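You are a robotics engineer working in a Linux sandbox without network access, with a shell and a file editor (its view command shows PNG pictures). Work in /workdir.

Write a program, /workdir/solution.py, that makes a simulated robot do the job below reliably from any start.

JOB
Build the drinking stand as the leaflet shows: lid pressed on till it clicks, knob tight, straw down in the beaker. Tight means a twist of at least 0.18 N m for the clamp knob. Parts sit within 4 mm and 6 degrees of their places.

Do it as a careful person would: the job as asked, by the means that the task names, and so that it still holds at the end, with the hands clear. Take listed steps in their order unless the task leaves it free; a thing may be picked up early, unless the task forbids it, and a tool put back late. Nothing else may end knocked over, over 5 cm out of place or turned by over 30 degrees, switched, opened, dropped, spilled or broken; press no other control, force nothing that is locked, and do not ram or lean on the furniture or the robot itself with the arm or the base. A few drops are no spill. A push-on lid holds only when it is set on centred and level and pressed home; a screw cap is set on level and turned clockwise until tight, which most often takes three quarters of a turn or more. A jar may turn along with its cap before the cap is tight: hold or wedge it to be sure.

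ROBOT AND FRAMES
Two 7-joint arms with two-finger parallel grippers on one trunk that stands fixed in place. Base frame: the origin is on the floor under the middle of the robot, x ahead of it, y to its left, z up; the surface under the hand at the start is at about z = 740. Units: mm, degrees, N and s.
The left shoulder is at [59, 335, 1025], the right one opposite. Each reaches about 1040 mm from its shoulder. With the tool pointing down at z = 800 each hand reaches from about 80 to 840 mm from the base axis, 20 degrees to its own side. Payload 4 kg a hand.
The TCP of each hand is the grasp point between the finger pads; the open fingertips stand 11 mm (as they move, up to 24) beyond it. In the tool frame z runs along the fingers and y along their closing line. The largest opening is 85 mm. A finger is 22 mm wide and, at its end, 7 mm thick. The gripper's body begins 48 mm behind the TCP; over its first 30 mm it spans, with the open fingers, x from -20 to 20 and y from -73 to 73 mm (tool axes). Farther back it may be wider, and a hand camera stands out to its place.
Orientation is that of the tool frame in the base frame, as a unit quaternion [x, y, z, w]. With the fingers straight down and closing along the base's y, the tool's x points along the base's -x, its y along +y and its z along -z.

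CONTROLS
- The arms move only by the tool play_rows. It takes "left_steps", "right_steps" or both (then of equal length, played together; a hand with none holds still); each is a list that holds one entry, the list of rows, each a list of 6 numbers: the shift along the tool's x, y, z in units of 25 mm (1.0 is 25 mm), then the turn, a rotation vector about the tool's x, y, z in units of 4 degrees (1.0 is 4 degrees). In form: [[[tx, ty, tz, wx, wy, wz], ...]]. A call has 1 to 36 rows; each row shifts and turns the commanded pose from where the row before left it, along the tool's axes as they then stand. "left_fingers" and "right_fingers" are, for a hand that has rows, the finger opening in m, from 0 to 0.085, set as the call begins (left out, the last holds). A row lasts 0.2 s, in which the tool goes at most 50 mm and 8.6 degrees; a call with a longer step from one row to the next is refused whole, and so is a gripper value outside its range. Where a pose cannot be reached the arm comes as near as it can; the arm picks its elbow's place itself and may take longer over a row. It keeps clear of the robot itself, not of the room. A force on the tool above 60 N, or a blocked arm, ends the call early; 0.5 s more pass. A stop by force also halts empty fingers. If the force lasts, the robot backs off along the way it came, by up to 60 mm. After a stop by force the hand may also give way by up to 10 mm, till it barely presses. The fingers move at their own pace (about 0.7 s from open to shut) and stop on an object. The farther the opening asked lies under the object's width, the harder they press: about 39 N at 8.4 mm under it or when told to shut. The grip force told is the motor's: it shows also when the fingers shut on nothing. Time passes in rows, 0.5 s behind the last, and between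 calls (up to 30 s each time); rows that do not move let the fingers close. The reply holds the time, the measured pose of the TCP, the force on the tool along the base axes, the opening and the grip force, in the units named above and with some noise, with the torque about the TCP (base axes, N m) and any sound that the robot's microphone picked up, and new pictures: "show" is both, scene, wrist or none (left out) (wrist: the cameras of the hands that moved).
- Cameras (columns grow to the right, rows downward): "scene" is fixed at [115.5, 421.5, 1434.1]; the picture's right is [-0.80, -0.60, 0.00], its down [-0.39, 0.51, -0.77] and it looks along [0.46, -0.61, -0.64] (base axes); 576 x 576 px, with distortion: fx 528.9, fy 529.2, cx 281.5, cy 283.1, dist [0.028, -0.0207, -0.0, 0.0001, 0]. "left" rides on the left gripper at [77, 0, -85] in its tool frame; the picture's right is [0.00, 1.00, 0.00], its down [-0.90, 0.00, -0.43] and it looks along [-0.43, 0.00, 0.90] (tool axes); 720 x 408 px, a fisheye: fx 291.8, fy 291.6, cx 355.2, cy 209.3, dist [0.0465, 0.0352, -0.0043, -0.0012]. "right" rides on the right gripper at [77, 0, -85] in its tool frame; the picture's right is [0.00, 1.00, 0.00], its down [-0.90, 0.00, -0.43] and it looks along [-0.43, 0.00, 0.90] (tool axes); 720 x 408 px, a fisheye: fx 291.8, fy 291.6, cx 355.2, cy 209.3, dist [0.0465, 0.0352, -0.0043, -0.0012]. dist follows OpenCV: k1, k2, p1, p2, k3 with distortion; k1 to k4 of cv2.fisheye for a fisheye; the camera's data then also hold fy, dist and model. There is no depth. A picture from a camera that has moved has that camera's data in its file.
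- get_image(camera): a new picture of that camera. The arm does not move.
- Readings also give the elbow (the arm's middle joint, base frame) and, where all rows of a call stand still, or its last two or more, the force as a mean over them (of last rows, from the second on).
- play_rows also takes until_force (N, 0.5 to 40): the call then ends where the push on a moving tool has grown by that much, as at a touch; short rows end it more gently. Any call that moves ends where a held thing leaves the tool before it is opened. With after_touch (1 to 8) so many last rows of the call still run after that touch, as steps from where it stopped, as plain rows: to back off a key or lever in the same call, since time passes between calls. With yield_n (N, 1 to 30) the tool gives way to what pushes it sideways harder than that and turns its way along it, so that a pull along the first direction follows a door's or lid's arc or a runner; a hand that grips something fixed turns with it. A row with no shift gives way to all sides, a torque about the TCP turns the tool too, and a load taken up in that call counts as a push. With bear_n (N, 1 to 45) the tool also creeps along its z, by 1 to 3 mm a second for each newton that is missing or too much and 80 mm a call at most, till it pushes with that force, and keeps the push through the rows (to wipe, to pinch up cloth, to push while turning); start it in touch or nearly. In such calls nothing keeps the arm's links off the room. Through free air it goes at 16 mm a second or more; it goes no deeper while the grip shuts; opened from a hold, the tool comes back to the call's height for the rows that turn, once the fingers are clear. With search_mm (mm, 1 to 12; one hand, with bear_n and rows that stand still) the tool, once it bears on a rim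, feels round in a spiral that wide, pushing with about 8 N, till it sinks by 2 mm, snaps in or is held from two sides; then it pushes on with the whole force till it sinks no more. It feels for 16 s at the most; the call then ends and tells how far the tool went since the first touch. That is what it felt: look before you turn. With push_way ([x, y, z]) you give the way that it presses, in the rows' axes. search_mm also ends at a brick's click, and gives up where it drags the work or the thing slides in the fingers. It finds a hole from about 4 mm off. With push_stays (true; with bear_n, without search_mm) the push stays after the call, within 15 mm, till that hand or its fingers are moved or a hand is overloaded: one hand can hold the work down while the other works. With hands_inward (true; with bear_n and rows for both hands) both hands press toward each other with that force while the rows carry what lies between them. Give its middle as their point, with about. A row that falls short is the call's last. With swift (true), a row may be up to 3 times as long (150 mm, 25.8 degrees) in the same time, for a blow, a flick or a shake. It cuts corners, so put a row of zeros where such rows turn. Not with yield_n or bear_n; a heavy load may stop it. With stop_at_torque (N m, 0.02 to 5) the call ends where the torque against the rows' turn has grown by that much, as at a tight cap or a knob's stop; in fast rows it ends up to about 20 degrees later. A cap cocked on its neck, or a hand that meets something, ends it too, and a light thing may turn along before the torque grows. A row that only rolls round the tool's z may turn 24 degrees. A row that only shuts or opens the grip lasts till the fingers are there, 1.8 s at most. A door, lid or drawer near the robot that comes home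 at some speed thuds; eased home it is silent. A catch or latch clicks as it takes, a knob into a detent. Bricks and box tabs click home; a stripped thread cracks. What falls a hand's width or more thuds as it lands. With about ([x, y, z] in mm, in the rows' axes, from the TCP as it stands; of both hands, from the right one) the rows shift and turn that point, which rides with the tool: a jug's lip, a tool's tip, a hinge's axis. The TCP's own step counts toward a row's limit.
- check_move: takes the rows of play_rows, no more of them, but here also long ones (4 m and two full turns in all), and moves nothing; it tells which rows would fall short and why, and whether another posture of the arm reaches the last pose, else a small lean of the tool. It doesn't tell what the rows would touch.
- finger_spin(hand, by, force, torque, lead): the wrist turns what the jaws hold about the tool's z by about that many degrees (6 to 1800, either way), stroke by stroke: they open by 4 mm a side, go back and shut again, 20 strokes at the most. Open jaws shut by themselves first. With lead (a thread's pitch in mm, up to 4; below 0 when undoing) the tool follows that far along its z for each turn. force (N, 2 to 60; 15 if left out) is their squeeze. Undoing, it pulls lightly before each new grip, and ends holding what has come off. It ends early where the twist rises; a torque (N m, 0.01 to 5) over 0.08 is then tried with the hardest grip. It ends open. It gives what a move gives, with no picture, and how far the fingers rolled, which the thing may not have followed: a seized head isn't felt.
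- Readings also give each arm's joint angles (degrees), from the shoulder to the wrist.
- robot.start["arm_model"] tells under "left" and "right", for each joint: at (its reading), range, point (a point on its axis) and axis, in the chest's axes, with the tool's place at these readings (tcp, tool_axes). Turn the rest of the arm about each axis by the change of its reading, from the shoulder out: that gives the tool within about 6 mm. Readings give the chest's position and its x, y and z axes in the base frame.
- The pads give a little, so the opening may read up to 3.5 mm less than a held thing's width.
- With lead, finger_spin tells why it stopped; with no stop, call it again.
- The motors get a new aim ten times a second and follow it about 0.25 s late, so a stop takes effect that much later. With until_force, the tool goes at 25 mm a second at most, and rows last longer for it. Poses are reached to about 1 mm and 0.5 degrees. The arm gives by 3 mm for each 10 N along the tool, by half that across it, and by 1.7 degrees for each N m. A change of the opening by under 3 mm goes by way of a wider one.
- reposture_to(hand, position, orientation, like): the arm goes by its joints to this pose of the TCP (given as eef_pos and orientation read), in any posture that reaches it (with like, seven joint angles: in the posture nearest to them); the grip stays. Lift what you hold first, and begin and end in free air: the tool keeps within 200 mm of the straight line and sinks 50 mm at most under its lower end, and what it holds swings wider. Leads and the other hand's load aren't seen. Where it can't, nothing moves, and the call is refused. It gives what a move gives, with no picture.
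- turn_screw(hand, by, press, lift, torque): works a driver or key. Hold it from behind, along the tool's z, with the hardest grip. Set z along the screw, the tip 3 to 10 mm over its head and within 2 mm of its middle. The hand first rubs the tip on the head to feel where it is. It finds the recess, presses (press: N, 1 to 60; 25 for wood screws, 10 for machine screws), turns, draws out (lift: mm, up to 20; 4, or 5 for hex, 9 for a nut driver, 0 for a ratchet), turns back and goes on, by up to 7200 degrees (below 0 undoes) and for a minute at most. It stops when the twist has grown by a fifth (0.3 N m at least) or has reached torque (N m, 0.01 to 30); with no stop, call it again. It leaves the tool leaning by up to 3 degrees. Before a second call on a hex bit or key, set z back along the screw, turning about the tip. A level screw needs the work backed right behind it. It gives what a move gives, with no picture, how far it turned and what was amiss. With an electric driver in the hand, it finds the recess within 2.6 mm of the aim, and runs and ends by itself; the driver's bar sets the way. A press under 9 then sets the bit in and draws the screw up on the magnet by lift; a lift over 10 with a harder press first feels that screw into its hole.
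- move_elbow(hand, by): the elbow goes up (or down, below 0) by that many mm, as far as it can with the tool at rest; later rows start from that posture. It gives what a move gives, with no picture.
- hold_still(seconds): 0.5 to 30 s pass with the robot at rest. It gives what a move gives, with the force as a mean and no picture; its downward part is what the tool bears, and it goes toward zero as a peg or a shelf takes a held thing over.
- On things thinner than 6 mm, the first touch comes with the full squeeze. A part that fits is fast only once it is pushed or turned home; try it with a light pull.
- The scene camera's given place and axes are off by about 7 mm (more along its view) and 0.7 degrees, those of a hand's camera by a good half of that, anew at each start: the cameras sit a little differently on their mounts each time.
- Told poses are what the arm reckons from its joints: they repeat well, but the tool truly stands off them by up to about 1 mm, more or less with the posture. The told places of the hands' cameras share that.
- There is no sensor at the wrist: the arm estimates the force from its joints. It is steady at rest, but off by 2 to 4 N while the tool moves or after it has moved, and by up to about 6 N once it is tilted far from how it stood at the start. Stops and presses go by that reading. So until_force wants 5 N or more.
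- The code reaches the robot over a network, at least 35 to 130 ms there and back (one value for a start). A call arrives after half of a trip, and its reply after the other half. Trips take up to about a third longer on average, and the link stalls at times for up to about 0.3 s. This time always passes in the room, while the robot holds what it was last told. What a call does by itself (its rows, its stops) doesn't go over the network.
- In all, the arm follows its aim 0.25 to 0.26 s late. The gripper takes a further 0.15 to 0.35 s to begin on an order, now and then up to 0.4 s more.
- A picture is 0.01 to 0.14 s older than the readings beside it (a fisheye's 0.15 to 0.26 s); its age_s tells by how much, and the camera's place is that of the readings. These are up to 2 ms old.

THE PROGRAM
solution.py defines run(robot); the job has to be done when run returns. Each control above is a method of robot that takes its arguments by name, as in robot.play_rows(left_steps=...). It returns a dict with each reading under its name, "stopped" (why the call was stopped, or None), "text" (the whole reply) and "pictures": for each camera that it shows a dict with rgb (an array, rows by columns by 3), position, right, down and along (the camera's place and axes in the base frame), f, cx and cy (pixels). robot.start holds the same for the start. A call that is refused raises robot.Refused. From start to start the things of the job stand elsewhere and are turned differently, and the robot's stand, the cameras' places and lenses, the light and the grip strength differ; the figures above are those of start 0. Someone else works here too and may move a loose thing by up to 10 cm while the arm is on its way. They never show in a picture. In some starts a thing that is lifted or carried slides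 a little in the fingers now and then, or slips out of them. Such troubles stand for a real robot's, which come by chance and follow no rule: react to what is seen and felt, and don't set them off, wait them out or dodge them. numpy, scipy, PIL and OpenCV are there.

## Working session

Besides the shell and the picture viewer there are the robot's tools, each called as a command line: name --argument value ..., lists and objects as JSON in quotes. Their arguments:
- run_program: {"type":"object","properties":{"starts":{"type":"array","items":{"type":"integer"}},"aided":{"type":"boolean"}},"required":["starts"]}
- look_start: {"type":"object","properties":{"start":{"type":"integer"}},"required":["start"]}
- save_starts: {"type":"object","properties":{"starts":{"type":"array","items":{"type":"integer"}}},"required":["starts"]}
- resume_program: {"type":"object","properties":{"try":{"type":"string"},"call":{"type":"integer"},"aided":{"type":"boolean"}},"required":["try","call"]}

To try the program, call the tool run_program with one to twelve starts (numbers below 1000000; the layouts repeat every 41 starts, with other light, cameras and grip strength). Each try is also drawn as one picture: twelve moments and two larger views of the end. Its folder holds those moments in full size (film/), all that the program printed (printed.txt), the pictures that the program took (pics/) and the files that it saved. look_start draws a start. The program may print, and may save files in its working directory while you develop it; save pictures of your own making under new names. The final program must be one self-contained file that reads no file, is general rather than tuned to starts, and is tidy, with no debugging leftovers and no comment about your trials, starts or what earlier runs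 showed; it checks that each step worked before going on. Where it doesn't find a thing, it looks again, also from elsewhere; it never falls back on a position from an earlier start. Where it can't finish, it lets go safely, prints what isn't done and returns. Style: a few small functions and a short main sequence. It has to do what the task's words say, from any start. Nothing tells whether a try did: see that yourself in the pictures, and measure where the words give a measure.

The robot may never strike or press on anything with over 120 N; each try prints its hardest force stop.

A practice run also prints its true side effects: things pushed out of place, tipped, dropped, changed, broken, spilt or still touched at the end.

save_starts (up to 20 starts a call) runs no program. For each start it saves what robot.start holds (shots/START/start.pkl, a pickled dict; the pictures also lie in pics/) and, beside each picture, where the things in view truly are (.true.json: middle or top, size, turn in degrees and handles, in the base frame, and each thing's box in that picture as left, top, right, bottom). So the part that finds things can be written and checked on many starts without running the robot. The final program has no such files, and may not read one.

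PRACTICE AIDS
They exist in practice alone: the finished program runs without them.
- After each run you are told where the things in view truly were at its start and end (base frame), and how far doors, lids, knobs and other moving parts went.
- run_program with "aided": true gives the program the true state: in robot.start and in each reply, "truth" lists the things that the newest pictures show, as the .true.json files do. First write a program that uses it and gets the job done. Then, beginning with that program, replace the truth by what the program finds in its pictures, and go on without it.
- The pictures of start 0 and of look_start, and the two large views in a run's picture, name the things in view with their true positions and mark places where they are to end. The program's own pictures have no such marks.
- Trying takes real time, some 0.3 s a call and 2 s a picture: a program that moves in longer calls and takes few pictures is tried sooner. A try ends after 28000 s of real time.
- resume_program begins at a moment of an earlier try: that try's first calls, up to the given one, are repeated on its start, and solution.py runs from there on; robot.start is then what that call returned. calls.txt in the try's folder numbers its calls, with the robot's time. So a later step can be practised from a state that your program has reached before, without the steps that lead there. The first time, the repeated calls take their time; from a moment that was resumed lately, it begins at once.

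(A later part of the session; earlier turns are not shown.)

```bash
cd /workdir; ls; ls runs dev; cat runs/008_start0/printed.txt | cut -c1-900
```

```text
dev
pics
runs
shots
solution.py
start0
tab.py
dev:
base0.py
geo0.py
m1.py
m2.py
m3.py
mont.py
x1.npy
x1_0.001.npy
x1_2.npy

runs:
002_start1
003_start1
004_start1
005_start1
006_start1
007_start0
008_start0
{'stopped': None, 'text': 'right hand would fall short: row 3, 4 (row 3: joint 4, 6 at its end (1 is at the shoulder); short by 153.0 mm and 0.0 degrees; another posture of the arm reaches the last pose)', 'right hand would fall short': 'row 3, 4 (row 3: joint 4, 6 at its end (1 is at the shoulder); short by 153.0 mm and 0.0 degrees; another posture of the arm reaches the last pose)', 'truth': [{'name': 'square post', 'centre': [560.0, -90.0, 839.0], 'size': [28.0, 28.0, 173.0], 'yaw': -91.0, 'tilt': 0, 'foot_top_z': [753.0, 926.0]}, {'name': 'beaker ring', 'centre': [559.0, -139.0, 792.0], 'size': [127.0, 69.0, 16.0], 'yaw': -91.0, 'tilt': 0, 'foot_top_z': [784.0, 800.0]}, {'name': 'spacer tube', 'centre': [560.0, -90.0, 850.0], 'size': [25.0, 25.0, 100.0], 'yaw': -90.0, 'tilt': 0, 'foot_top_z': [800.0, 900.0]}, {'name': 'slim beaker', 'centre': [595.0, 109.0, 796.0], 'size': [58.0, 58.
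{'stopped': None, 'text': 'every row is in reach', 'every row is in reach': '', 'truth': [{'name': 'square post', 'centre': [560.0, -90.0, 839.0], 'size': [28.0, 28.0, 173.0], 'yaw': -91.0, 'tilt': 0, 'foot_top_z': [753.0, 926.0]}, {'name': 'beaker ring', 'centre': [559.0, -139.0, 792.0], 'size': [127.0, 69.0, 16.0], 'yaw': -91.0, 'tilt': 0, 'foot_top_z': [784.0, 800.0]}, {'name': 'spacer tube', 'centre': [560.0, -90.0, 850.0], 'size': [25.0, 25.0, 100.0], 'yaw': -90.0, 'tilt': 0, 'foot_top_z': [800.0, 900.0]}, {'name': 'slim beaker', 'centre': [595.0, 109.0, 796.0], 'size': [58.0, 58.0, 112.0], 'yaw': 5.0, 'tilt': 0, 'foot_top_z': [740.0, 852.0]}, {'name': 'straw guide', 'centre': [693.0, -42.0, 748.0], 'size': [103.0, 29.0, 16.0], 'yaw': 100.0, 'tilt': 0, 'foot_top_z': [740.0, 756.0]}, {'name': 'steel straw', 'centre': [530.0, -356.0, 857.0], 'size': [11.0, 11.0, 225.0], 'yaw': -66.0, 
right go [559.4 -89.9 965.5] err [-0.1  0.1  0.5] [0. 0. 0.] F [0.8, 0.2, -0.9] M [0.1, 0.06, 0.16] op 45.2 0.1  
right go [595.7 109.3 965.1] err [0.7 0.3 0.1] [ 0.1 -0.3 -0.2] F [-0.7, -1.2, -0.5] M [0.11, -0.11, 0.07] op 45.2 0.1  
right grip [595.8 109.  965. ] err [0.8 0.  0. ] [ 0.1 -0.3 -0.2] F [0.1, -1.5, -1.2] M [0.25, -0.01, 0.21] op 80.5 0.0  
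right go [595.5 109.1 870.8] err [ 0.5  0.1 -1.2] [ 0.  -0.2 -0.1] F [1.8, 0.0, 0.5] M [0.14, 0.37, 0.11] op 80.5 0.0  
right go [595.9 109.8 841.9] err [ 0.9  0.8 -0.1] [ 0.1 -0.3 -0.2] F [-0.1, -1.3, 0.7] M [0.22, 0.16, 0.04] op 80.5 0.0  
right grip [596.1 109.5 842.1] err [1.1 0.5 0.1] [ 0.  -0.3 -0.2] F [-0.3, -1.0, -1.8] M [0.27, 0.01, 0.16] op 57.2 38.6  
right go [596.5 109.4 877.4] err [1.5 0.4 0.4] [ 0.  -0.3 -0.2] F [0.6, 0.2, -2.2] M [0.01, 0.19, 0.2] op 57.2 38.5  
right go [451.   50.4 929.7] err [ 1.   0.4 -0.3] [ 0.1 -0.2 -0.2] F [0.1, 0.9, -1.0] M [0.0, 0.01, 0.1] op 57.2 37.9  
right go [ 450.  -166.8  929.6] err [ 0.   1.2 -0.4] [ 0.  -0.3 -0.2] F [-0.3, -0.2, -2.5] M [0.18, -0.1, 0.15] op 57.2 38.3  
right go [ 450.  -166.8  929.4] err [ 0.   1.2 -0.6] [ 0.  -0.3 -0.2] F [0.3, 0.0, -1.4] M [0.25, 0.03, 0.1] op 57.2 39.1  
right go [ 559.8 -167.6  930. ] err [-0.2  0.4  0. ] [ 0.  -0.2 -0.1] F [-0.1, -0.2, -2.5] M [0.02, 0.21, 0.13] op 57.2 38.1  
right go [ 560.1 -167.4  908.2] err [0.1 0.6 0.2] [ 0.  -0.3 -0.2] F [0.4, 0.7, -1.0] M [-0.04, 0.16, 0.14] op 57.2 38.7  
right go [ 560.9 -167.7  854.2] err [0.9 0.3 5.2] [ 0.  -0.3 -0.2] F [0.5, -1.2, -0.3] M [0.33, 0.12, 0.1] op 57.2 38.6 stopped in row 12 (right hand): the force on the tool changed by as much as was asked; the commanded pose now lies on the row's line, as far along as the tool got ["stopped in row 12 (right hand): the force on the tool changed by as much as was asked; the commanded pose now lies on the row's line, as far along as the tool got"]
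nominal z 852.0049854498596
right go [ 560.9 -167.6  854.2] err [0.  0.1 5.4] [0. 0. 0.] F [0.2, -0.8, -0.1] M [0.19, 0.02, 0.1] op 57.2 39.0 stopped in row 6 (right hand): the force on the tool changed by as much as was asked; the commanded pose now lies on the row's line, as far along as the tool got ["stopped in row 6 (right hand): the force on the tool changed by as much as was asked; the commanded pose now lies on the row's line, as far along as the tool got"]
right held [ 560.9 -167.6  854.2] err [0. 0. 0.] [0. 0. 0.] F [0.3, -0.6, -0.4] M [0.11, 0.09, 0.03] op 57.2 39.2  
right grip [ 561.  -169.3  853.5] err [ 0.1 -1.7 -0.7] [0. 0. 0.] F [0.7, -2.7, -1.7] M [0.12, 0.08, 0.19] op 79.9 0.0  
right go [ 560.8 -167.2  924.5] err [-0.1  0.4  0.3] [ 0.1 -0.   0. ] F [0.4, 0.4, -0.1] M [0.0, 0.12, 0.19] op 80.5 0.1  
   TRUE {'name': 'beaker ring', 'centre': [560.0, -139.0, 792.0], 'yaw': -90.0, 'tilt': 0, 'foot_top_z': [784.0, 800.0]}
   TRUE {'name': 'slim beaker', 'centre': [559.0, -168.0, 808.0], 'yaw': 5.0, 'tilt': 0, 'foot_top_z': [752.0, 864.0]}
   TRUE {'name': 'stand base', 'centre': [560.0, -140.0, 759.0], 'yaw': -90.0, 'tilt': 0, 'foot_top_z': [740.0, 778.0]}
right go [449.5 -99.4 960. ] err [-0.5  0.6  0. ] [-0.1 -0.1 -0. ] F [1.0, -0.7, -0.2] M [0.19, 0.13, 0.12] op 80.5 0.0  
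right go [449.5  99.5 930.6] err [-0.5 -0.5  0.6] [0. 0. 0.] F [0.3, -1.2, -0.9] M [0.22, 0.14, 0.21] op 80.5 0.1  
right go [449.8 100.2 900.2] err [-0.2  0.2  0.2] [0. 0. 0.] F [-0.3, -0.7, -0.8] M [0.2, 0.14, 0.13] op 80.5 0.1  
right go [524.1 200.1 899.1] err [-0.9  0.1 -0.9] [-0.1  0.2 -0.2] F [1.5, 0.0, -0.1] M [0.01, 0.26, 0.21] op 80.5 0.1  
right grip [523.9 200.3 900.1] err [-1.1  0.3  0.1] [-0.1  0.1 -0.1] F [2.0, -0.9, 0.0] M [0.15, 0.26, 0.21] op 42.5 0.0  
right go [523.6 199.9 807.1] err [-1.4 -0.1 -0.4] [-0.2  0.1 -0.1] F [0.6, 0.3, 0.1] M [0.05, 0.02, 0.09] op 42.8 0.1  
right go [523.9 199.8 776.8] err [-1.1 -0.2 -0.7] [-0.2  0.1 -0.2] F [-0.2, 0.5, -0.2] M [-0.05, 0.1, 0.18] op 42.5 0.0  
right grip [524.  199.9 777.7] err [-1.  -0.1  0.2] [-0.1  0.1  0.2] F [-0.4, -1.0, -0.6] M [0.27, -0.1, 0.23] op 0.0 28.4  
right go [523.9 200.  812.6] err [-1.1  0.   0.1] [-0.1  0.1  0.3] F [1.6, -0.4, -0.6] M [0.18, 0.07, 0.01] op 0.0 28.5  
right go [523.3 200.3 900.1] err [-1.7  0.3  0.1] [-0.1  0.2  0.3] F [0.6, -0.4, -1.9] M [0.1, 0.04, 0.23] op 0.0 28.3  
right go [449.3   0.3 941.1] err [-0.7  0.3  1.1] [0.  0.  0.3] F [1.5, -0.1, -0.5] M [0.06, 0.3, 0.03] op 0.0 28.6  
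right go [ 449.6 -168.4  941. ] err [-0.4 -0.4  1. ] [0.  0.  0.3] F [0.5, 1.0, -0.9] M [-0.01, 0.14, -0.04] op 0.0 28.7  
right go [ 560.4 -167.8  929.7] err [0.4 0.2 0.2] [-0.1  0.3  0.3] F [-0.5, -0.9, -0.4] M [0.13, 0.0, 0.12] op 0.0 28.7  
right go [ 560.1 -167.3  883.4] err [0.1 0.7 0.9] [-0.2  0.1  0.3] F [1.7, -0.5, 1.0] M [0.17, 0.26, 0.1] op 0.0 28.6  
   TRUE {'name': 'slim beaker', 'centre': [559.0, -168.0, 808.0], 'yaw': 5.0, 'tilt': 0, 'foot_top_z': [752.0, 864.0]}
   TRUE {'name': 'beaker lid', 'centre': [482.0, 172.0, 752.0], 'yaw': 89.0, 'tilt': 0, 'foot_top_z': [740.0, 765.0]}
right bear 10 [ 559.7 -167.6  851.1] err [ -0.3   0.4 -31.4] [-0.2  0.1  0.3] F [1.5, -1.0, -0.2] M [0.18, 0.29, 0.17] op 0.0 28.5  
right bear 15 [ 560.8 -167.2  844.1] err [  0.8   0.8 -38.4] [-0.1 -0.3  0.2] F [-1.1, -1.6, 13.4] M [0.32, 0.16, 0.1] op 0.0 28.6  
right bear 20 [ 561.3 -166.9  844. ] err [  1.3   1.1 -38.5] [-0.1 -0.3  0.2] F [-1.4, -1.9, 19.1] M [0.15, 0.12, 0.19] op 0.0 29.5  
right bear 25 [ 562.  -166.4  843.6] err [  2.    1.6 -38.9] [-0.2 -0.6  0.1] F [-3.4, -2.8, 26.0] M [0.1, 0.01, 0.13] op 0.0 29.2  
right bear 30 [ 562.4 -166.3  843.5] err [  2.4   1.7 -39. ] [-0.1 -0.7  0.2] F [-3.6, -2.6, 28.5] M [0.11, 0.07, 0.02] op 0.0 28.8  
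right bear 35 [ 563.  -165.8  843.7] err [  3.    2.2 -38.8] [-0.2 -0.9  0.1] F [-4.3, -2.3, 34.8] M [-0.23, -0.01, 0.02] op 0.0 28.5  
right bear 40 [ 563.4 -165.5  843.6] err [  3.4   2.5 -38.9] [-0.1 -1.1  0.2] F [-2.4, -3.1, 38.2] M [-0.03, 0.14, 0.02] op 0.0 28.0  
dict_keys(['stopped', 'text', 'clock', 'left_eef_pos', 'left_orientation', 'left_wrist_force', 'left_mean force', 'left_ft_torque', 'left_opening', 'left_grip_force', 'left_joint angles', 'left_elbow', 'right_eef_pos', 'right_orientation', 'right_wrist_force', 'right_mean force', 'right_ft_torque', 'right_opening', 'right_grip_force', 'right_joint angles', 'right_elbow', "right joints allow a turn about the tool's z of", 'chest position', 'chest axes', 'truth', 'pictures'])
right grip [ 564.5 -165.2  850. ] err [1.1 0.3 6.4] [ 0.1 -0.1 -0.1] F [0.8, 0.4, 7.5] M [-0.02, 0.25, 0.1] op 20.0 0.1  
right go [ 561.3 -167.6  888.6] err [ -2.1  -2.1 -25. ] [-0.1  1.1 -0.1] F [0.7, -0.4, -1.2] M [0.12, 0.05, 0.04] op 20.0 0.0  
   TRUE {'name': 'slim beaker', 'centre': [558.0, -168.0, 847.0], 'yaw': 5.0, 'tilt': 1, 'foot_top_z': [790.0, 904.0]}
   TRUE {'name': 'beaker lid', 'centre': [482.0, 172.0, 752.0], 'yaw': 89.0, 'tilt': 0, 'foot_top_z': [740.0, 765.0]}
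   TRUE {'name': 'stand base', 'centre': [560.0, -140.0, 759.0], 'yaw': -90.0, 'tilt': 0, 'foot_top_z': [740.0, 778.0]}
right go [ 561.1 -168.1  960.8] err [-0.2 -0.5  0.8] [0. 0. 0.] F [0.6, 0.6, -1.4] M [-0.01, -0.03, 0.04] op 20.3 0.0  
right go [694.1 -49.4 959.9] err [-0.1 -0.5 -0.1] [ 0.2 -0.1 -0.2] F [0.4, -0.4, -1.0] M [0.11, 0.03, 0.19] op 20.3 0.0  
right grip [694.2 -49.4 959.9] err [-0.  -0.5 -0.1] [ 0.2 -0.1 -0.2] F [-1.2, 0.1, -1.4] M [-0.01, -0.11, 0.19] op 20.3 0.1  
right go [696.  -45.6 853.8] err [ 1.8  3.3 57.1] [ 0.1 -0.4 -0.3] F [-1.8, -0.6, 3.9] M [-0.18, -0.14, 0.1] op 20.0 0.0 stopped in row 5 (right hand): the force on the tool passed its limit at 68 N (the readings are from after the stop); the commanded pose is now the measured one ['stops so far: 1, the hardest at 68 N', 'stopped in row 5 (right hand): the force on the tool passed its limit at 68 N (the readings are from after the stop); the commanded pose is now the measured one']
right go [698.9 -44.9 854. ] err [ 4.7  4.  87.3] [ 0.1  0.1 -0.2] F [-0.5, -0.9, 2.8] M [0.3, 0.2, 0.15] op 20.0 0.0 stopped in row 7 (right hand): the force on the tool passed its limit at 68 N (the readings are from after the stop); the commanded pose is now the measured one ['stops so far: 2, the hardest at 68 N', 'stopped in row 7 (right hand): the force on the tool passed its limit at 68 N (the readings are from after the stop); the commanded pose is now the measured one']
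right grip [699.5 -44.2 855.5] err [0.6 0.7 1.5] [ 0.2 -0.5 -0. ] F [0.0, 0.1, 0.5] M [0.13, 0.0, 0.07] op 0.0 31.1  ['stops so far: 2, the hardest at 68 N']
right go [699.1 -44.2 887.6] err [ 0.2  0.7 -1.4] [ 0.3 -0.3  0. ] F [-0.7, -0.1, -0.5] M [0.09, -0.16, 0.19] op 0.0 30.6  ['stops so far: 2, the hardest at 68 N']
right go [698.3 -44.3 917. ] err [-0.6  0.6 -3. ] [ 0.3 -0.3  0. ] F [0.7, 0.4, -1.3] M [0.04, 0.18, 0.12] op 0.0 31.1  ['stops so far: 2, the hardest at 68 N']
right go [639.1 -90.5 962.5] err [-0.9 -0.5 -2.5] [ 0.3 -0.7 -0. ] F [1.2, -0.2, -1.1] M [0.14, 0.2, 0.06] op 0.0 31.1  ['stops so far: 2, the hardest at 68 N']
right go [639.3 -90.2 962.2] err [-0.7 -0.2 -2.8] [ 0.1 -0.6 -0. ] F [0.8, -0.6, -0.5] M [-0.04, 0.12, 0.06] op 0.0 31.0  ['stops so far: 2, the hardest at 68 N']
right go [ 599.8 -104.7  962.6] err [-0.2  0.3 -2.4] [ 0.3 -0.7 -0.2] F [1.2, -0.4, -0.7] M [0.09, 0.15, 0.18] op 0.0 30.5  ['stops so far: 2, the hardest at 68 N']
right go [ 559.4 -119.6  961.7] err [-0.6  0.4 -3.3] [ 0.4 -0.7 -0.2] F [1.2, 0.2, -1.1] M [-0.03, 0.17, 0.26] op 0.0 31.2  ['stops so far: 2, the hardest at 68 N']
right go [ 559.  -120.2  956.6] err [-1.  -0.2 -4.1] [ 0.4 -0.6 -0. ] F [0.6, 0.5, 0.5] M [-0.07, 0.17, 0.22] op 0.0 31.0  ['stops so far: 2, the hardest at 68 N']
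right go [ 560.5 -120.5  923.9] err [ 0.5 -0.5  0.2] [0. 0. 0.] F [1.3, 0.0, 0.3] M [0.06, 0.18, 0.15] op 0.0 31.2  ['stops so far: 2, the hardest at 68 N']
nominal z 926.7444004255885
right go [ 560.  -119.6  918.7] err [0.  0.4 0.4] [0. 0. 0.] F [0.5, -1.3, 0.6] M [0.25, -0.03, 0.28] op 0.0 30.5  ['stops so far: 2, the hardest at 68 N']
right held [ 560.1 -119.6  919. ] err [0.1 0.4 0.7] [0. 0. 0.] F [0.5, -1.5, 0.7] M [0.25, 0.01, 0.31] op 0.0 30.6  ['stops so far: 2, the hardest at 68 N']
right grip [ 560.1 -119.6  919. ] err [0.1 0.4 0.7] [ 0.  -0.2 -0. ] F [0.2, -1.4, -0.6] M [0.24, 0.15, 0.2] op 32.0 0.0  ['stops so far: 2, the hardest at 68 N']
right go [ 560.1 -119.9  979.3] err [0.1 0.1 1. ] [ 0.  -0.2 -0. ] F [0.9, 0.4, -0.4] M [-0.08, 0.18, 0.14] op 32.0 0.0  ['stops so far: 2, the hardest at 68 N']
   TRUE {'name': 'square post', 'centre': [560.0, -90.0, 839.0], 'yaw': -90.0, 'tilt': 0, 'foot_top_z': [753.0, 926.0]}
   TRUE {'name': 'straw guide', 'centre': [696.0, -42.0, 748.0], 'yaw': 100.0, 'tilt': 0, 'foot_top_z': [740.0, 756.0]}
   TRUE {'name': 'stand base', 'centre': [560.0, -140.0, 759.0], 'yaw': -90.0, 'tilt': 0, 'foot_top_z': [740.0, 778.0]}
right go [ 560.4 -119.6 1000.9] err [0.4 0.4 0.9] [ 0.  -0.2 -0. ] F [-0.5, 0.0, -2.5] M [0.1, -0.07, 0.16] op 32.0 0.1  ['stops so far: 2, the hardest at 68 N']
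right go [ 510.6 -150.6 1000.7] err [0.3 0.1 0.7] [ 0.   0.  -0.1] F [1.3, 0.0, -1.4] M [0.19, 0.12, 0.12] op 32.0 0.1  ['stops so far: 2, the hardest at 68 N']
right go [ 461.4 -181.7 1001.4] err [ 0.7 -0.4  1.4] [-0.1 -0.2  0.2] F [2.0, 0.3, -1.8] M [0.0, 0.3, 0.14] op 32.0 0.1  ['stops so far: 2, the hardest at 68 N']
right go [ 411.5 -211.7 1000.9] err [0.5 0.3 0.9] [0.  0.1 0. ] F [1.3, 1.8, -0.7] M [-0.27, 0.1, 0.04] op 32.0 0.1  ['stops so far: 2, the hardest at 68 N']
right grip [ 411.7 -211.7 1000.9] err [0.7 0.3 0.9] [0.  0.1 0. ] F [0.5, -0.2, -0.5] M [0.12, 0.1, 0.25] op 54.7 0.0  ['stops so far: 2, the hardest at 68 N']
right go [ 410.9 -211.9  803.1] err [-0.1  0.1  0.6] [-0.1  0.3 -0.1] F [0.8, 0.0, 0.5] M [-0.04, 0.09, 0.17] op 54.7 0.0  ['stops so far: 2, the hardest at 68 N']
right go [ 410.4 -212.9  773.8] err [-0.6 -0.9  1.3] [0.  0.1 0. ] F [1.8, -0.5, 0.7] M [0.16, 0.3, 0.34] op 54.7 0.1  ['stops so far: 2, the hardest at 68 N']
right grip [ 411.  -212.   773.3] err [0.  0.  0.8] [0.  0.2 0. ] F [0.4, -0.3, -0.6] M [0.08, 0.05, 0.12] op 34.0 39.0  ['stops so far: 2, the hardest at 68 N']
right go [ 411.6 -212.4  808.5] err [ 0.6 -0.4  1. ] [0.  0.1 0. ] F [0.3, -0.3, -1.6] M [0.21, 0.16, 0.15] op 34.0 39.1  ['stops so far: 2, the hardest at 68 N']
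right go [ 410.5 -212.2  991.4] err [-0.5 -0.2  1.4] [0.  0.2 0. ] F [0.6, -0.1, -3.0] M [0.09, 0.06, 0.16] op 34.0 39.0  ['stops so far: 2, the hardest at 68 N']
right go [560.7 -90.  990.3] err [0.7 0.  0.3] [-0.  -0.1 -0.3] F [0.5, 1.4, -0.5] M [-0.05, -0.06, 0.2] op 34.0 38.9  ['stops so far: 2, the hardest at 68 N']
right go [560.5 -90.4 969.2] err [ 0.5 -0.4  0.7] [-0.  -0.1 -0.2] F [0.7, 1.0, -1.0] M [0.0, 0.21, 0.16] op 34.0 38.7  ['stops so far: 2, the hardest at 68 N']
right go [560.6 -89.9 955.3] err [ 0.6  0.1 11.8] [-0.  -0.1 -0.2] F [1.0, -1.5, 0.8] M [0.23, 0.23, 0.22] op 34.0 38.9 stopped in row 11 (right hand): the force on the tool changed by as much as was asked; the commanded pose now lies on the row's line, as far along as the tool got ['stops so far: 2, the hardest at 68 N', "stopped in row 11 (right hand): the force on the tool changed by as much as was asked; the commanded pose now lies on the row's line, as far along as the tool got"]
   TRUE {'name': 'clamp knob', 'centre': [561.0, -91.0, 934.0], 'yaw': 137.0, 'tilt': 0, 'foot_top_z': [922.0, 947.0]}
   TRUE {'name': 'stand base', 'centre': [560.0, -140.0, 759.0], 'yaw': -90.0, 'tilt': 0, 'foot_top_z': [740.0, 778.0]}
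```

```bash
cd /workdir; cat dev/base0.py; cat dev/geo0.py; cat solution.py | tail -80; cat tab.py
```

```text
import numpy as np, cv2
from scipy.spatial.transform import Rotation as Rot
np.set_printoptions(suppress=True,linewidth=200)
def rz(a): return Rot.from_euler('z',a,degrees=True).as_matrix()
def ry(a): return Rot.from_euler('y',a,degrees=True).as_matrix()
def rx(a): return Rot.from_euler('x',a,degrees=True).as_matrix()
DOWN=np.diag([-1.,1.,-1.]); CAM=np.array([77.,0,-85])
def O(yaw,tilt=0): return rz(yaw)@ry(-tilt)@DOWN
class Arm:
    def __init__(s,robot,side):
        s.r=robot; s.side=side; s.last=robot.start; s.cmd=s.pose()
    def pose(s):
        return np.array(s.last[s.side+'_eef_pos'],float), Rot.from_quat(s.last[s.side+'_orientation']).as_matrix()
    def rows(s,p,R,step=40,turn=7):
        p0,R0=s.cmd; rv=Rot.from_matrix(R0.T@R).as_rotvec()
        n=max(1,int(np.ceil(max(np.linalg.norm(p-p0)/step,np.degrees(np.linalg.norm(rv))/turn))))
        out=[]
        for i in range(n):
            Ri=R0@Rot.from_rotvec(rv*i/n).as_matrix()
            out.append([*(Ri.T@(p-p0)/n/25),*(np.degrees(rv)/n/4)])
        return [[float(x) for x in r] for r in out]
    def play(s,rows,fingers=None,**k):
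        a={s.side+'_steps':[rows]}
        if fingers is not None: a[s.side+'_fingers']=fingers/1000
        s.last=s.r.play_rows(**a,**k); return s.last
    def extra(s):
        return [l for l in s.last['text'].split('\n') if not l.startswith(('left_','right_','chest','clock','left joints','right joints'))]
    def show(s,tag=''):
        q,Q=s.pose(); p,R=s.cmd; l=s.last
        print(s.side,tag,q,'err',(q-p).round(1),np.degrees(Rot.from_matrix(Q@R.T).as_rotvec()).round(1),'F',l[s.side+'_wrist_force'],'M',l[s.side+'_ft_torque'],'op',l[s.side+'_opening'],l[s.side+'_grip_force'],l['stopped'] or '',s.extra() or '')
    def go(s,p,R=None,step=40,turn=7,**k):
        R=s.cmd[1] if R is None else R
        p=np.array(p,float); rows=s.rows(p,R,step,turn)
        for i in range(0,len(rows),36):
            s.play(rows[i:i+36],**k)
            if s.last['stopped']: break
        s.cmd=(p,R); s.show('go')
        if s.last['stopped'] or np.linalg.norm(s.pose()[0]-p)>4: s.cmd=s.pose()
        return s.last
    def by(s,d,**k): return s.go(s.cmd[0]+d,**k)
    def grip(s,w):
        s.play([[0]*6]*5,fingers=w); s.show('grip'); return s.last
    def look(s):
        s.last=s.r.hold_still(seconds=.5)
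        return s.r.get_image(camera=s.side)
import json,glob,numpy as np,cv2
from PIL import Image
from scipy.spatial.transform import Rotation as Rot
from scipy.optimize import least_squares
from scipy.ndimage import map_coordinates
def loadpic(f):
    d=json.load(open(f[:-4]+'.json')); d['rgb']=np.array(Image.open(f).convert('RGB')); d['file']=f; return d
def pose(x=0,y=0,z=0,yaw=0):
    T=np.eye(4); T[:3,:3]=Rot.from_euler('z',yaw,degrees=True).as_matrix(); T[:3,3]=x,y,z; return T
def nudge(v):
    T=np.eye(4); T[:3,:3]=Rot.from_rotvec(np.radians(v[3:6])).as_matrix(); T[:3,3]=v[:3]; return T
def app(T,P): return P@T[:3,:3].T+T[:3,3]
def camT(d):
    T=np.eye(4); T[:3,:3]=Rot.from_matrix(np.array([d['right'],d['down'],d['along']]).T).as_matrix(); T[:3,3]=d['position']; return T
def proj(d,Pc,k=(0,0,0)):
    r=np.hypot(Pc[...,0],Pc[...,1])+1e-9; t=np.arctan2(r,Pc[...,2]); t2=t*t; k1,k2,k3,k4=d['dist']
    s=t*(1+t2*(k1+t2*(k2+t2*(k3+t2*k4))))/r*(1+k[0]/100)
    return np.stack([d['f']*s*Pc[...,0]+d['cx']+k[1],d['fy']*s*Pc[...,1]+d['cy']+k[2]],-1)
def box(x,y,hx,hy,z0,z1,hole=False): return ('box',x,y,hx,hy,z0,z1,hole)
def rnd(x,y,r0,r1,z0,z1,hole=False): return ('rnd',x,y,r0,r1,z0,z1,hole)
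def inside(M,P):
    out=np.zeros(P.shape[:-1],bool)
    for k,x,y,a,b,z0,z1,h in M:
        dx,dy,z=P[...,0]-x,P[...,1]-y,P[...,2]
        m=(z>z0-h*.6)&(z<z1+h*.6)
        m&=(abs(dx)<a)&(abs(dy)<b) if k=='box' else np.hypot(dx,dy)<a+(b-a)*(z-z0)/(z1-z0)
        out=out&~m if h else out|m
    return out
def edges(M,eye,M0=None,step=2.):
    P,T,S=[],[],[]
    def line(a,b,n,s=0):
        a,b=np.array(a,float),np.array(b,float); u=((np.arange(n)+.5)/n)[:,None]
        P.append(a+u*(b-a)); T.append(np.tile((b-a)/np.linalg.norm(b-a),(n,1))); S.append(np.full(n,s))
    for (k,x,y,a,b,z0,z1,h),m0 in zip(M,M0 or M):
        N=lambda L:int(np.clip(L/step,2,60))
        if k=='box':
            c=[(x-a,y-b),(x+a,y-b),(x+a,y+b),(x-a,y+b)]
            for i in range(4):
                for z in (z0,z1): line((*c[i],z),(*c[i-3],z),N(2*m0[3+i%2]))
                line((*c[i],z0),(*c[i],z1),N(m0[6]-m0[5]))
        else:
            for r,z,r_ in ((a,z0,m0[3]),(b,z1,m0[4])):
                n=max(12,N(6.28*r_)); t=np.arange(n)*2*np.pi/n
                P.append(np.c_[x+r*np.cos(t),y+r*np.sin(t),np.full(n,z)]); T.append(np.c_[-np.sin(t),np.cos(t),0*t]); S.append(np.zeros(n))
            D=np.hypot(eye[0]-x,eye[1]-y); re=a+(b-a)*(eye[2]-z0)/(z1-z0); ang=np.arctan2(eye[1]-y,eye[0]-x); w=np.arccos(np.clip(re/D,-1,1))
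            for t in (ang-w,ang+w): line((x+a*np.cos(t),y+a*np.sin(t),z0),(x+b*np.cos(t),y+b*np.sin(t),z1),N(m0[6]-m0[5]),-1 if h or abs(re)>D else 1)
    return np.vstack(P),np.vstack(T),np.concatenate(S)
def visible(M,eye,P,T,S):
    u=np.cross(T,[.3,.5,.81]); u/=np.linalg.norm(u,axis=1)[:,None]; v=np.cross(T,u); t=np.arange(16)*np.pi/8+.1
    fr=inside(M,P[:,None]+.25*(np.cos(t)[:,None]*u[:,None]+np.sin(t)[:,None]*v[:,None])).mean(1)
    ok=np.where(S==1,(fr>.1)&(fr<.7),(S==0)&(abs(fr-.5)>.09)&(fr>0)&(fr<1))
    d=eye-P; d/=np.linalg.norm(d,axis=1)[:,None]
    return ok&~inside(M,P[:,None]+d[:,None]*np.geomspace(.8,150,60)[:,None]).any(1)
def measure(d,uv,n,w):
    if 'lg' not in d: d['lg']=cv2.GaussianBlur(np.sqrt(d['rgb'].astype(np.float32)+4)*16,(0,0),.6)
    s=np.arange(-w-1,w+1.01,.25); tn=n[:,::-1]*[1,-1]
    pr=0
    for o in (-1,0,1):
        q=(uv[:,None]+s[:,None]*n[:,None]+o*tn[:,None]).astype(np.float32)
        pr=pr+np.stack([map_coordinates(d['lg'][...,c],[q[...,1],q[...,0]],order=1) for c in range(3)],-1)/3
    g=np.linalg.norm(pr[:,6:]-pr[:,:-6],axis=-1)/1.5; s=s[3:-3]
    pk=(g[:,1:-1]>=g[:,2:])&(g[:,1:-1]>g[:,:-2])
    sc=np.where(pk,np.minimum(g[:,1:-1],15)*np.exp(-.5*(s[1:-1]/w*1.5)**2),0); j=sc.argmax(1)+1; i=np.arange(len(j))
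    a,b,c=g[i,j-1],g[i,j],g[i,j+1]
    off=s[j]+.25*.5*(a-c)/np.minimum(a-2*b+c,-1e-6)
    return np.where(sc.max(1)>0,off,0),np.where(sc.max(1)>0,b,0)
def fingermask(uv):
    x=abs(uv[:,0]-355); y=uv[:,1]
    return (y>380)|(y<4)|((x>85)&(y>245)&(y>245+(x-130)*.5))|(np.hypot(uv[:,0]-355,y-209)>345)
def solve(views,build,x0,sig,wins=(8,5,3,2,2),verbose=True,mask=fingermask):
    """build(x,d)-> list of (model,T_obj_to_cam), intr"""
    x=x0.copy()
    for w in wins:
        obs=[]
        for d in views:
            L,k=build(x,d); o=[]
            for M,T in L:
                eye=np.linalg.inv(T)[:3,3]; P,Tn,S=edges(M,eye); v=visible(M,eye,P,Tn,S)
                uv=proj(d,app(T,P),k); t=proj(d,app(T,P+Tn*.1),k)-uv; l=np.linalg.norm(t,axis=1); v&=(l>.02)&~mask(uv); n=(t/(l[:,None]+1e-12))[:,::-1]*[1,-1]
                idx=np.flatnonzero(v)
                if len(idx)==0: o.append(None); continue
                off,g=measure(d,uv[idx],n[idx],w); ok=g>4; idx=idx[ok]
                o.append((M,idx,uv[idx]+off[ok,None]*n[idx],n[idx],np.minimum(g[ok]/15,1)))
            obs.append(o)
        def res(x):
            r=[]
            for d,o in zip(views,obs):
                L,k=build(x,d)
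                for (M,T),ob in zip(L,o):
                    if ob is None: continue
                    M0,idx,m,n,wt=ob; P=edges(M,np.linalg.inv(T)[:3,3],M0)[0][idx]
                    r.append(((proj(d,app(T,P),k)-m)*n).sum(1)*wt)
            return np.concatenate(r)
        for it in range(2):
            r=res(x); J=np.stack([(res(x+np.eye(len(x))[i]*1e-3)-r)/1e-3 for i in range(len(x))],1)
            dx=np.zeros(len(x))
            for _ in range(8):
                W=1/(1+((r+J@dx)/(w/4))**2)
                dx=-np.linalg.solve(J.T@(J*W[:,None])+np.diag(1/sig**2),J.T@(W*r)+(x-x0)/sig**2)
            x=x+dx
        if verbose: r=res(x); print(w,len(r),'med',np.median(abs(r)).round(3))
    return x
def draw(d,L,k=(0,0,0),sc=4,margin=15):
    im=cv2.resize(d['rgb'],None,fx=sc,fy=sc,interpolation=cv2.INTER_CUBIC); U=[]
    for M,T in L:
        eye=np.linalg.inv(T)[:3,3]; P,Tn,S=edges(M,eye); v=visible(M,eye,P,Tn,S); uv=proj(d,app(T,P[v]),k); U.append(uv)
        for p in uv: cv2.circle(im,tuple(np.round((p+.5)*sc-.5).astype(int).tolist()),1,(255,0,255),-1)
    U=np.vstack(U); a=np.maximum(U.min(0)-margin,0).astype(int)*sc; b=(U.max(0)+margin).astype(int)*sc
    return im[a[1]:b[1],a[0]:b[0]]
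def tile(ims,out,cols=3):
    h=max(i.shape[0] for i in ims); w=max(i.shape[1] for i in ims)
    ims=[np.pad(i,((0,h-i.shape[0]),(0,w-i.shape[1]),(0,0))) for i in ims]
    while len(ims)%cols: ims.append(ims[0]*0)
    Image.fromarray(np.vstack([np.hstack(ims[i:i+cols]) for i in range(0,len(ims),cols)])).save(out)
def ry(a): return Rot.from_euler('y',a,degrees=True).as_matrix()
def rx(a): return Rot.from_euler('x',a,degrees=True).as_matrix()
DOWN=np.diag([-1.,1.,-1.]); CAM=np.array([77.,0,-85])
def O(yaw,tilt=0): return rz(yaw)@ry(-tilt)@DOWN
class Arm:
    def __init__(s,robot,side):
        s.r=robot; s.side=side; s.last=robot.start; s.cmd=s.pose()
    def pose(s):
        return np.array(s.last[s.side+'_eef_pos'],float), Rot.from_quat(s.last[s.side+'_orientation']).as_matrix()
    def rows(s,p,R,step=40,turn=7):
        p0,R0=s.cmd; rv=Rot.from_matrix(R0.T@R).as_rotvec()
        n=max(1,int(np.ceil(max(np.linalg.norm(p-p0)/step,np.degrees(np.linalg.norm(rv))/turn))))
        out=[]
        for i in range(n):
            Ri=R0@Rot.from_rotvec(rv*i/n).as_matrix()
            out.append([*(Ri.T@(p-p0)/n/25),*(np.degrees(rv)/n/4)])
        return [[float(x) for x in r] for r in out]
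    def play(s,rows,fingers=None,**k):
        a={s.side+'_steps':[rows]}
        if fingers is not None: a[s.side+'_fingers']=fingers/1000
        s.last=s.r.play_rows(**a,**k); return s.last
    def extra(s):
        return [l for l in s.last['text'].split('\n') if not l.startswith(('left_','right_','chest','clock','left joints','right joints'))]
    def show(s,tag=''):
        q,Q=s.pose(); p,R=s.cmd; l=s.last
        print(s.side,tag,q,'err',(q-p).round(1),np.degrees(Rot.from_matrix(Q@R.T).as_rotvec()).round(1),'F',l[s.side+'_wrist_force'],'M',l[s.side+'_ft_torque'],'op',l[s.side+'_opening'],l[s.side+'_grip_force'],l['stopped'] or '',s.extra() or '')
    def go(s,p,R=None,step=40,turn=7,**k):
        R=s.cmd[1] if R is None else R
        p=np.array(p,float); rows=s.rows(p,R,step,turn)
        for i in range(0,len(rows),36):
            s.play(rows[i:i+36],**k)
            if s.last['stopped']: break
        s.cmd=(p,R); s.show('go')
        if s.last['stopped'] or np.linalg.norm(s.pose()[0]-p)>4: s.cmd=s.pose()
        return s.last
    def by(s,d,**k): return s.go(s.cmd[0]+d,**k)
    def grip(s,w):
        s.play([[0]*6]*5,fingers=w); s.show('grip'); return s.last
    def look(s):
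        s.last=s.r.hold_still(seconds=.5)
        return s.r.get_image(camera=s.side)
def ext(w): return 24.7-57.1+np.sqrt(57.15**2-(w/2-5.2)**2)
def run(robot):
    L=Arm(robot,'left'); R=Arm(robot,'right')
    T={t['name']:t for t in robot.start['truth']}
    def turn(p,yaw,tilt=0):
        y0=turn.yaw; p0=R.cmd[0]; n=int(abs(yaw-y0)//120)+1
        for i in range(1,n+1): R.go(p0+(np.array(p)-p0)*i/n,O(y0+(yaw-y0)*i/n,tilt))
        turn.yaw=yaw
    turn.yaw=0
    def tcp(tip,yaw,tilt,w): return np.array(tip,float)-ext(w)*O(yaw,tilt)[:,2]
    def pick(tip,yaw,tilt,w,op,zs=1020):
        p=tcp(tip,yaw,tilt,w); R.go([*R.cmd[0][:2],zs]); turn([p[0],p[1],zs],yaw,tilt); R.grip(op); R.go(p+[0,0,30]); R.go(p,step=10); R.grip(0); R.by([0,0,35],step=10)
    def truth(*ns):
        r=R.look()
        for t in r['truth']:
            if t['name'] in ns: print('   TRUE',{k:v for k,v in t.items() if k not in('box','size')})
    def put(tip,yaw,tilt,w,depth,zs=1020,press=15):
        p=tcp(tip,yaw,tilt,w); R.go([*R.cmd[0][:2],zs]); turn([p[0],p[1],zs],yaw,tilt); R.go(p+[0,0,depth+8]); R.look()
        r=R.go(p-[0,0,3],step=5,until_force=6)
        if R.pose()[0][2]>p[2]+3:
            R.play([[0]*6]*3,bear_n=8,search_mm=4,push_way=[float(v) for v in R.cmd[1].T@[0,0,-1]]); R.show('search'); R.cmd=R.pose()
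            if R.pose()[0][2]>p[2]+3: R.go([*R.cmd[0][:2],p[2]-3],step=5,until_force=8)
        print('nominal z',p[2]); R.by([0,0,-press*.3-3],step=1,until_force=press); R.last=robot.hold_still(seconds=.5); R.show('held')
    S=np.array([560,-90,0.]); B=np.array([560,-168,0.])
    turn.yaw=-90
    r=robot.check_move(right_steps=[[[0,0,-4,0,0,0],[0,0,0,0,0,-22.5],[-10,0,0,0,0,0],[10,0,0,0,0,0]]]); print(r)
    r=robot.check_move(right_steps=[[[0,0,-1,0,0,0],[0,0,0,0,0,-22.5]]]); print(r)
    pick([595,109,822],0,0,56,80,zs=965); R.go([450,50,930]); R.go([450,-168,930]); put(B+[0,0,832],0,0,56,48,zs=930,press=8); R.grip(80); R.by([0,0,70]); truth('slim beaker','beaker ring','stand base')
    R.go([450,-100,960]); R.go([450,100,930]); pick([525,200,753],0,0,21,42,zs=900); R.go([525,200,900]); R.go([450,0,940]); R.go([450,-168,940])
    p=tcp(B+[0,0,870],0,0,21); R.go(p+[0,0,35]); R.look(); R.go(p-[0,0,12],step=3,until_force=6); truth('slim beaker','beaker lid')
    for f in (10,15,20,25,30,35,40):
        R.play([[0]*6]*8,bear_n=f); R.show(f'bear {f}')
        if 'click' in R.last['text']: break
    print(R.last.keys())
    R.cmd=R.pose(); R.grip(42); R.by([0,0,70]); truth('slim beaker','beaker lid','stand base')
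    g=np.array([693,-42,0])+rz(100)@[-37+30,0,742]
    pick(g,-80,0,12,32,zs=960); R.go([*R.cmd[0][:2],920]); R.go([640,-90,965]); put(S+[0,-30,902],-260+0,0,12,26,zs=965,press=8) if False else None
    put(S+[0,-30,902],-270,0,12,26,zs=965,press=8); R.grip(32); R.by([0,0,60]); truth('straw guide','square post','stand base')
    pick([411,-212,749],0,0,34,55,zs=1000); p=tcp(S+[0,0,925],0,0,34); R.go([411,-212,990]); turn([p[0],p[1],990],-45); R.go(p+[0,0,20]); R.look(); R.go(p-[0,0,5],step=2,until_force=6); truth('clamp knob','stand base')
import json,glob,pickle,sys
import numpy as np
def truth(s):
    T={}
    for f in glob.glob(f'shots/{s}/pics/*.true.json'):
        for t in json.load(open(f))['things']: T[t['name']]=t
    return T
if __name__=='__main__':
  names=['stand base','parts block','square post','steel straw','beaker ring','spacer tube','straw guide','clamp knob','slim beaker','beaker lid','leaflet']
  for n in names:
    print(n)
    for s in range(20):
        T=truth(s)
        if n in T: t=T[n]; print('  ',s,t['centre'],t['size'],t['yaw'],t['tilt'],t['foot_top_z'], {k:v for k,v in t.items() if k not in('name','centre','size','yaw','tilt','foot_top_z','box')} or '')
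  al=set()
  for s in range(20):
    al|=set(truth(s))
    d=pickle.load(open(f'shots/{s}/start.pkl','rb'))
    print(s,d['left_eef_pos'],d['right_eef_pos'],d['pictures']['scene']['position'],d['pictures']['scene']['f'],d['pictures']['left']['f'],d['pictures']['right']['f'],d['chest position'])
  print(al)
```

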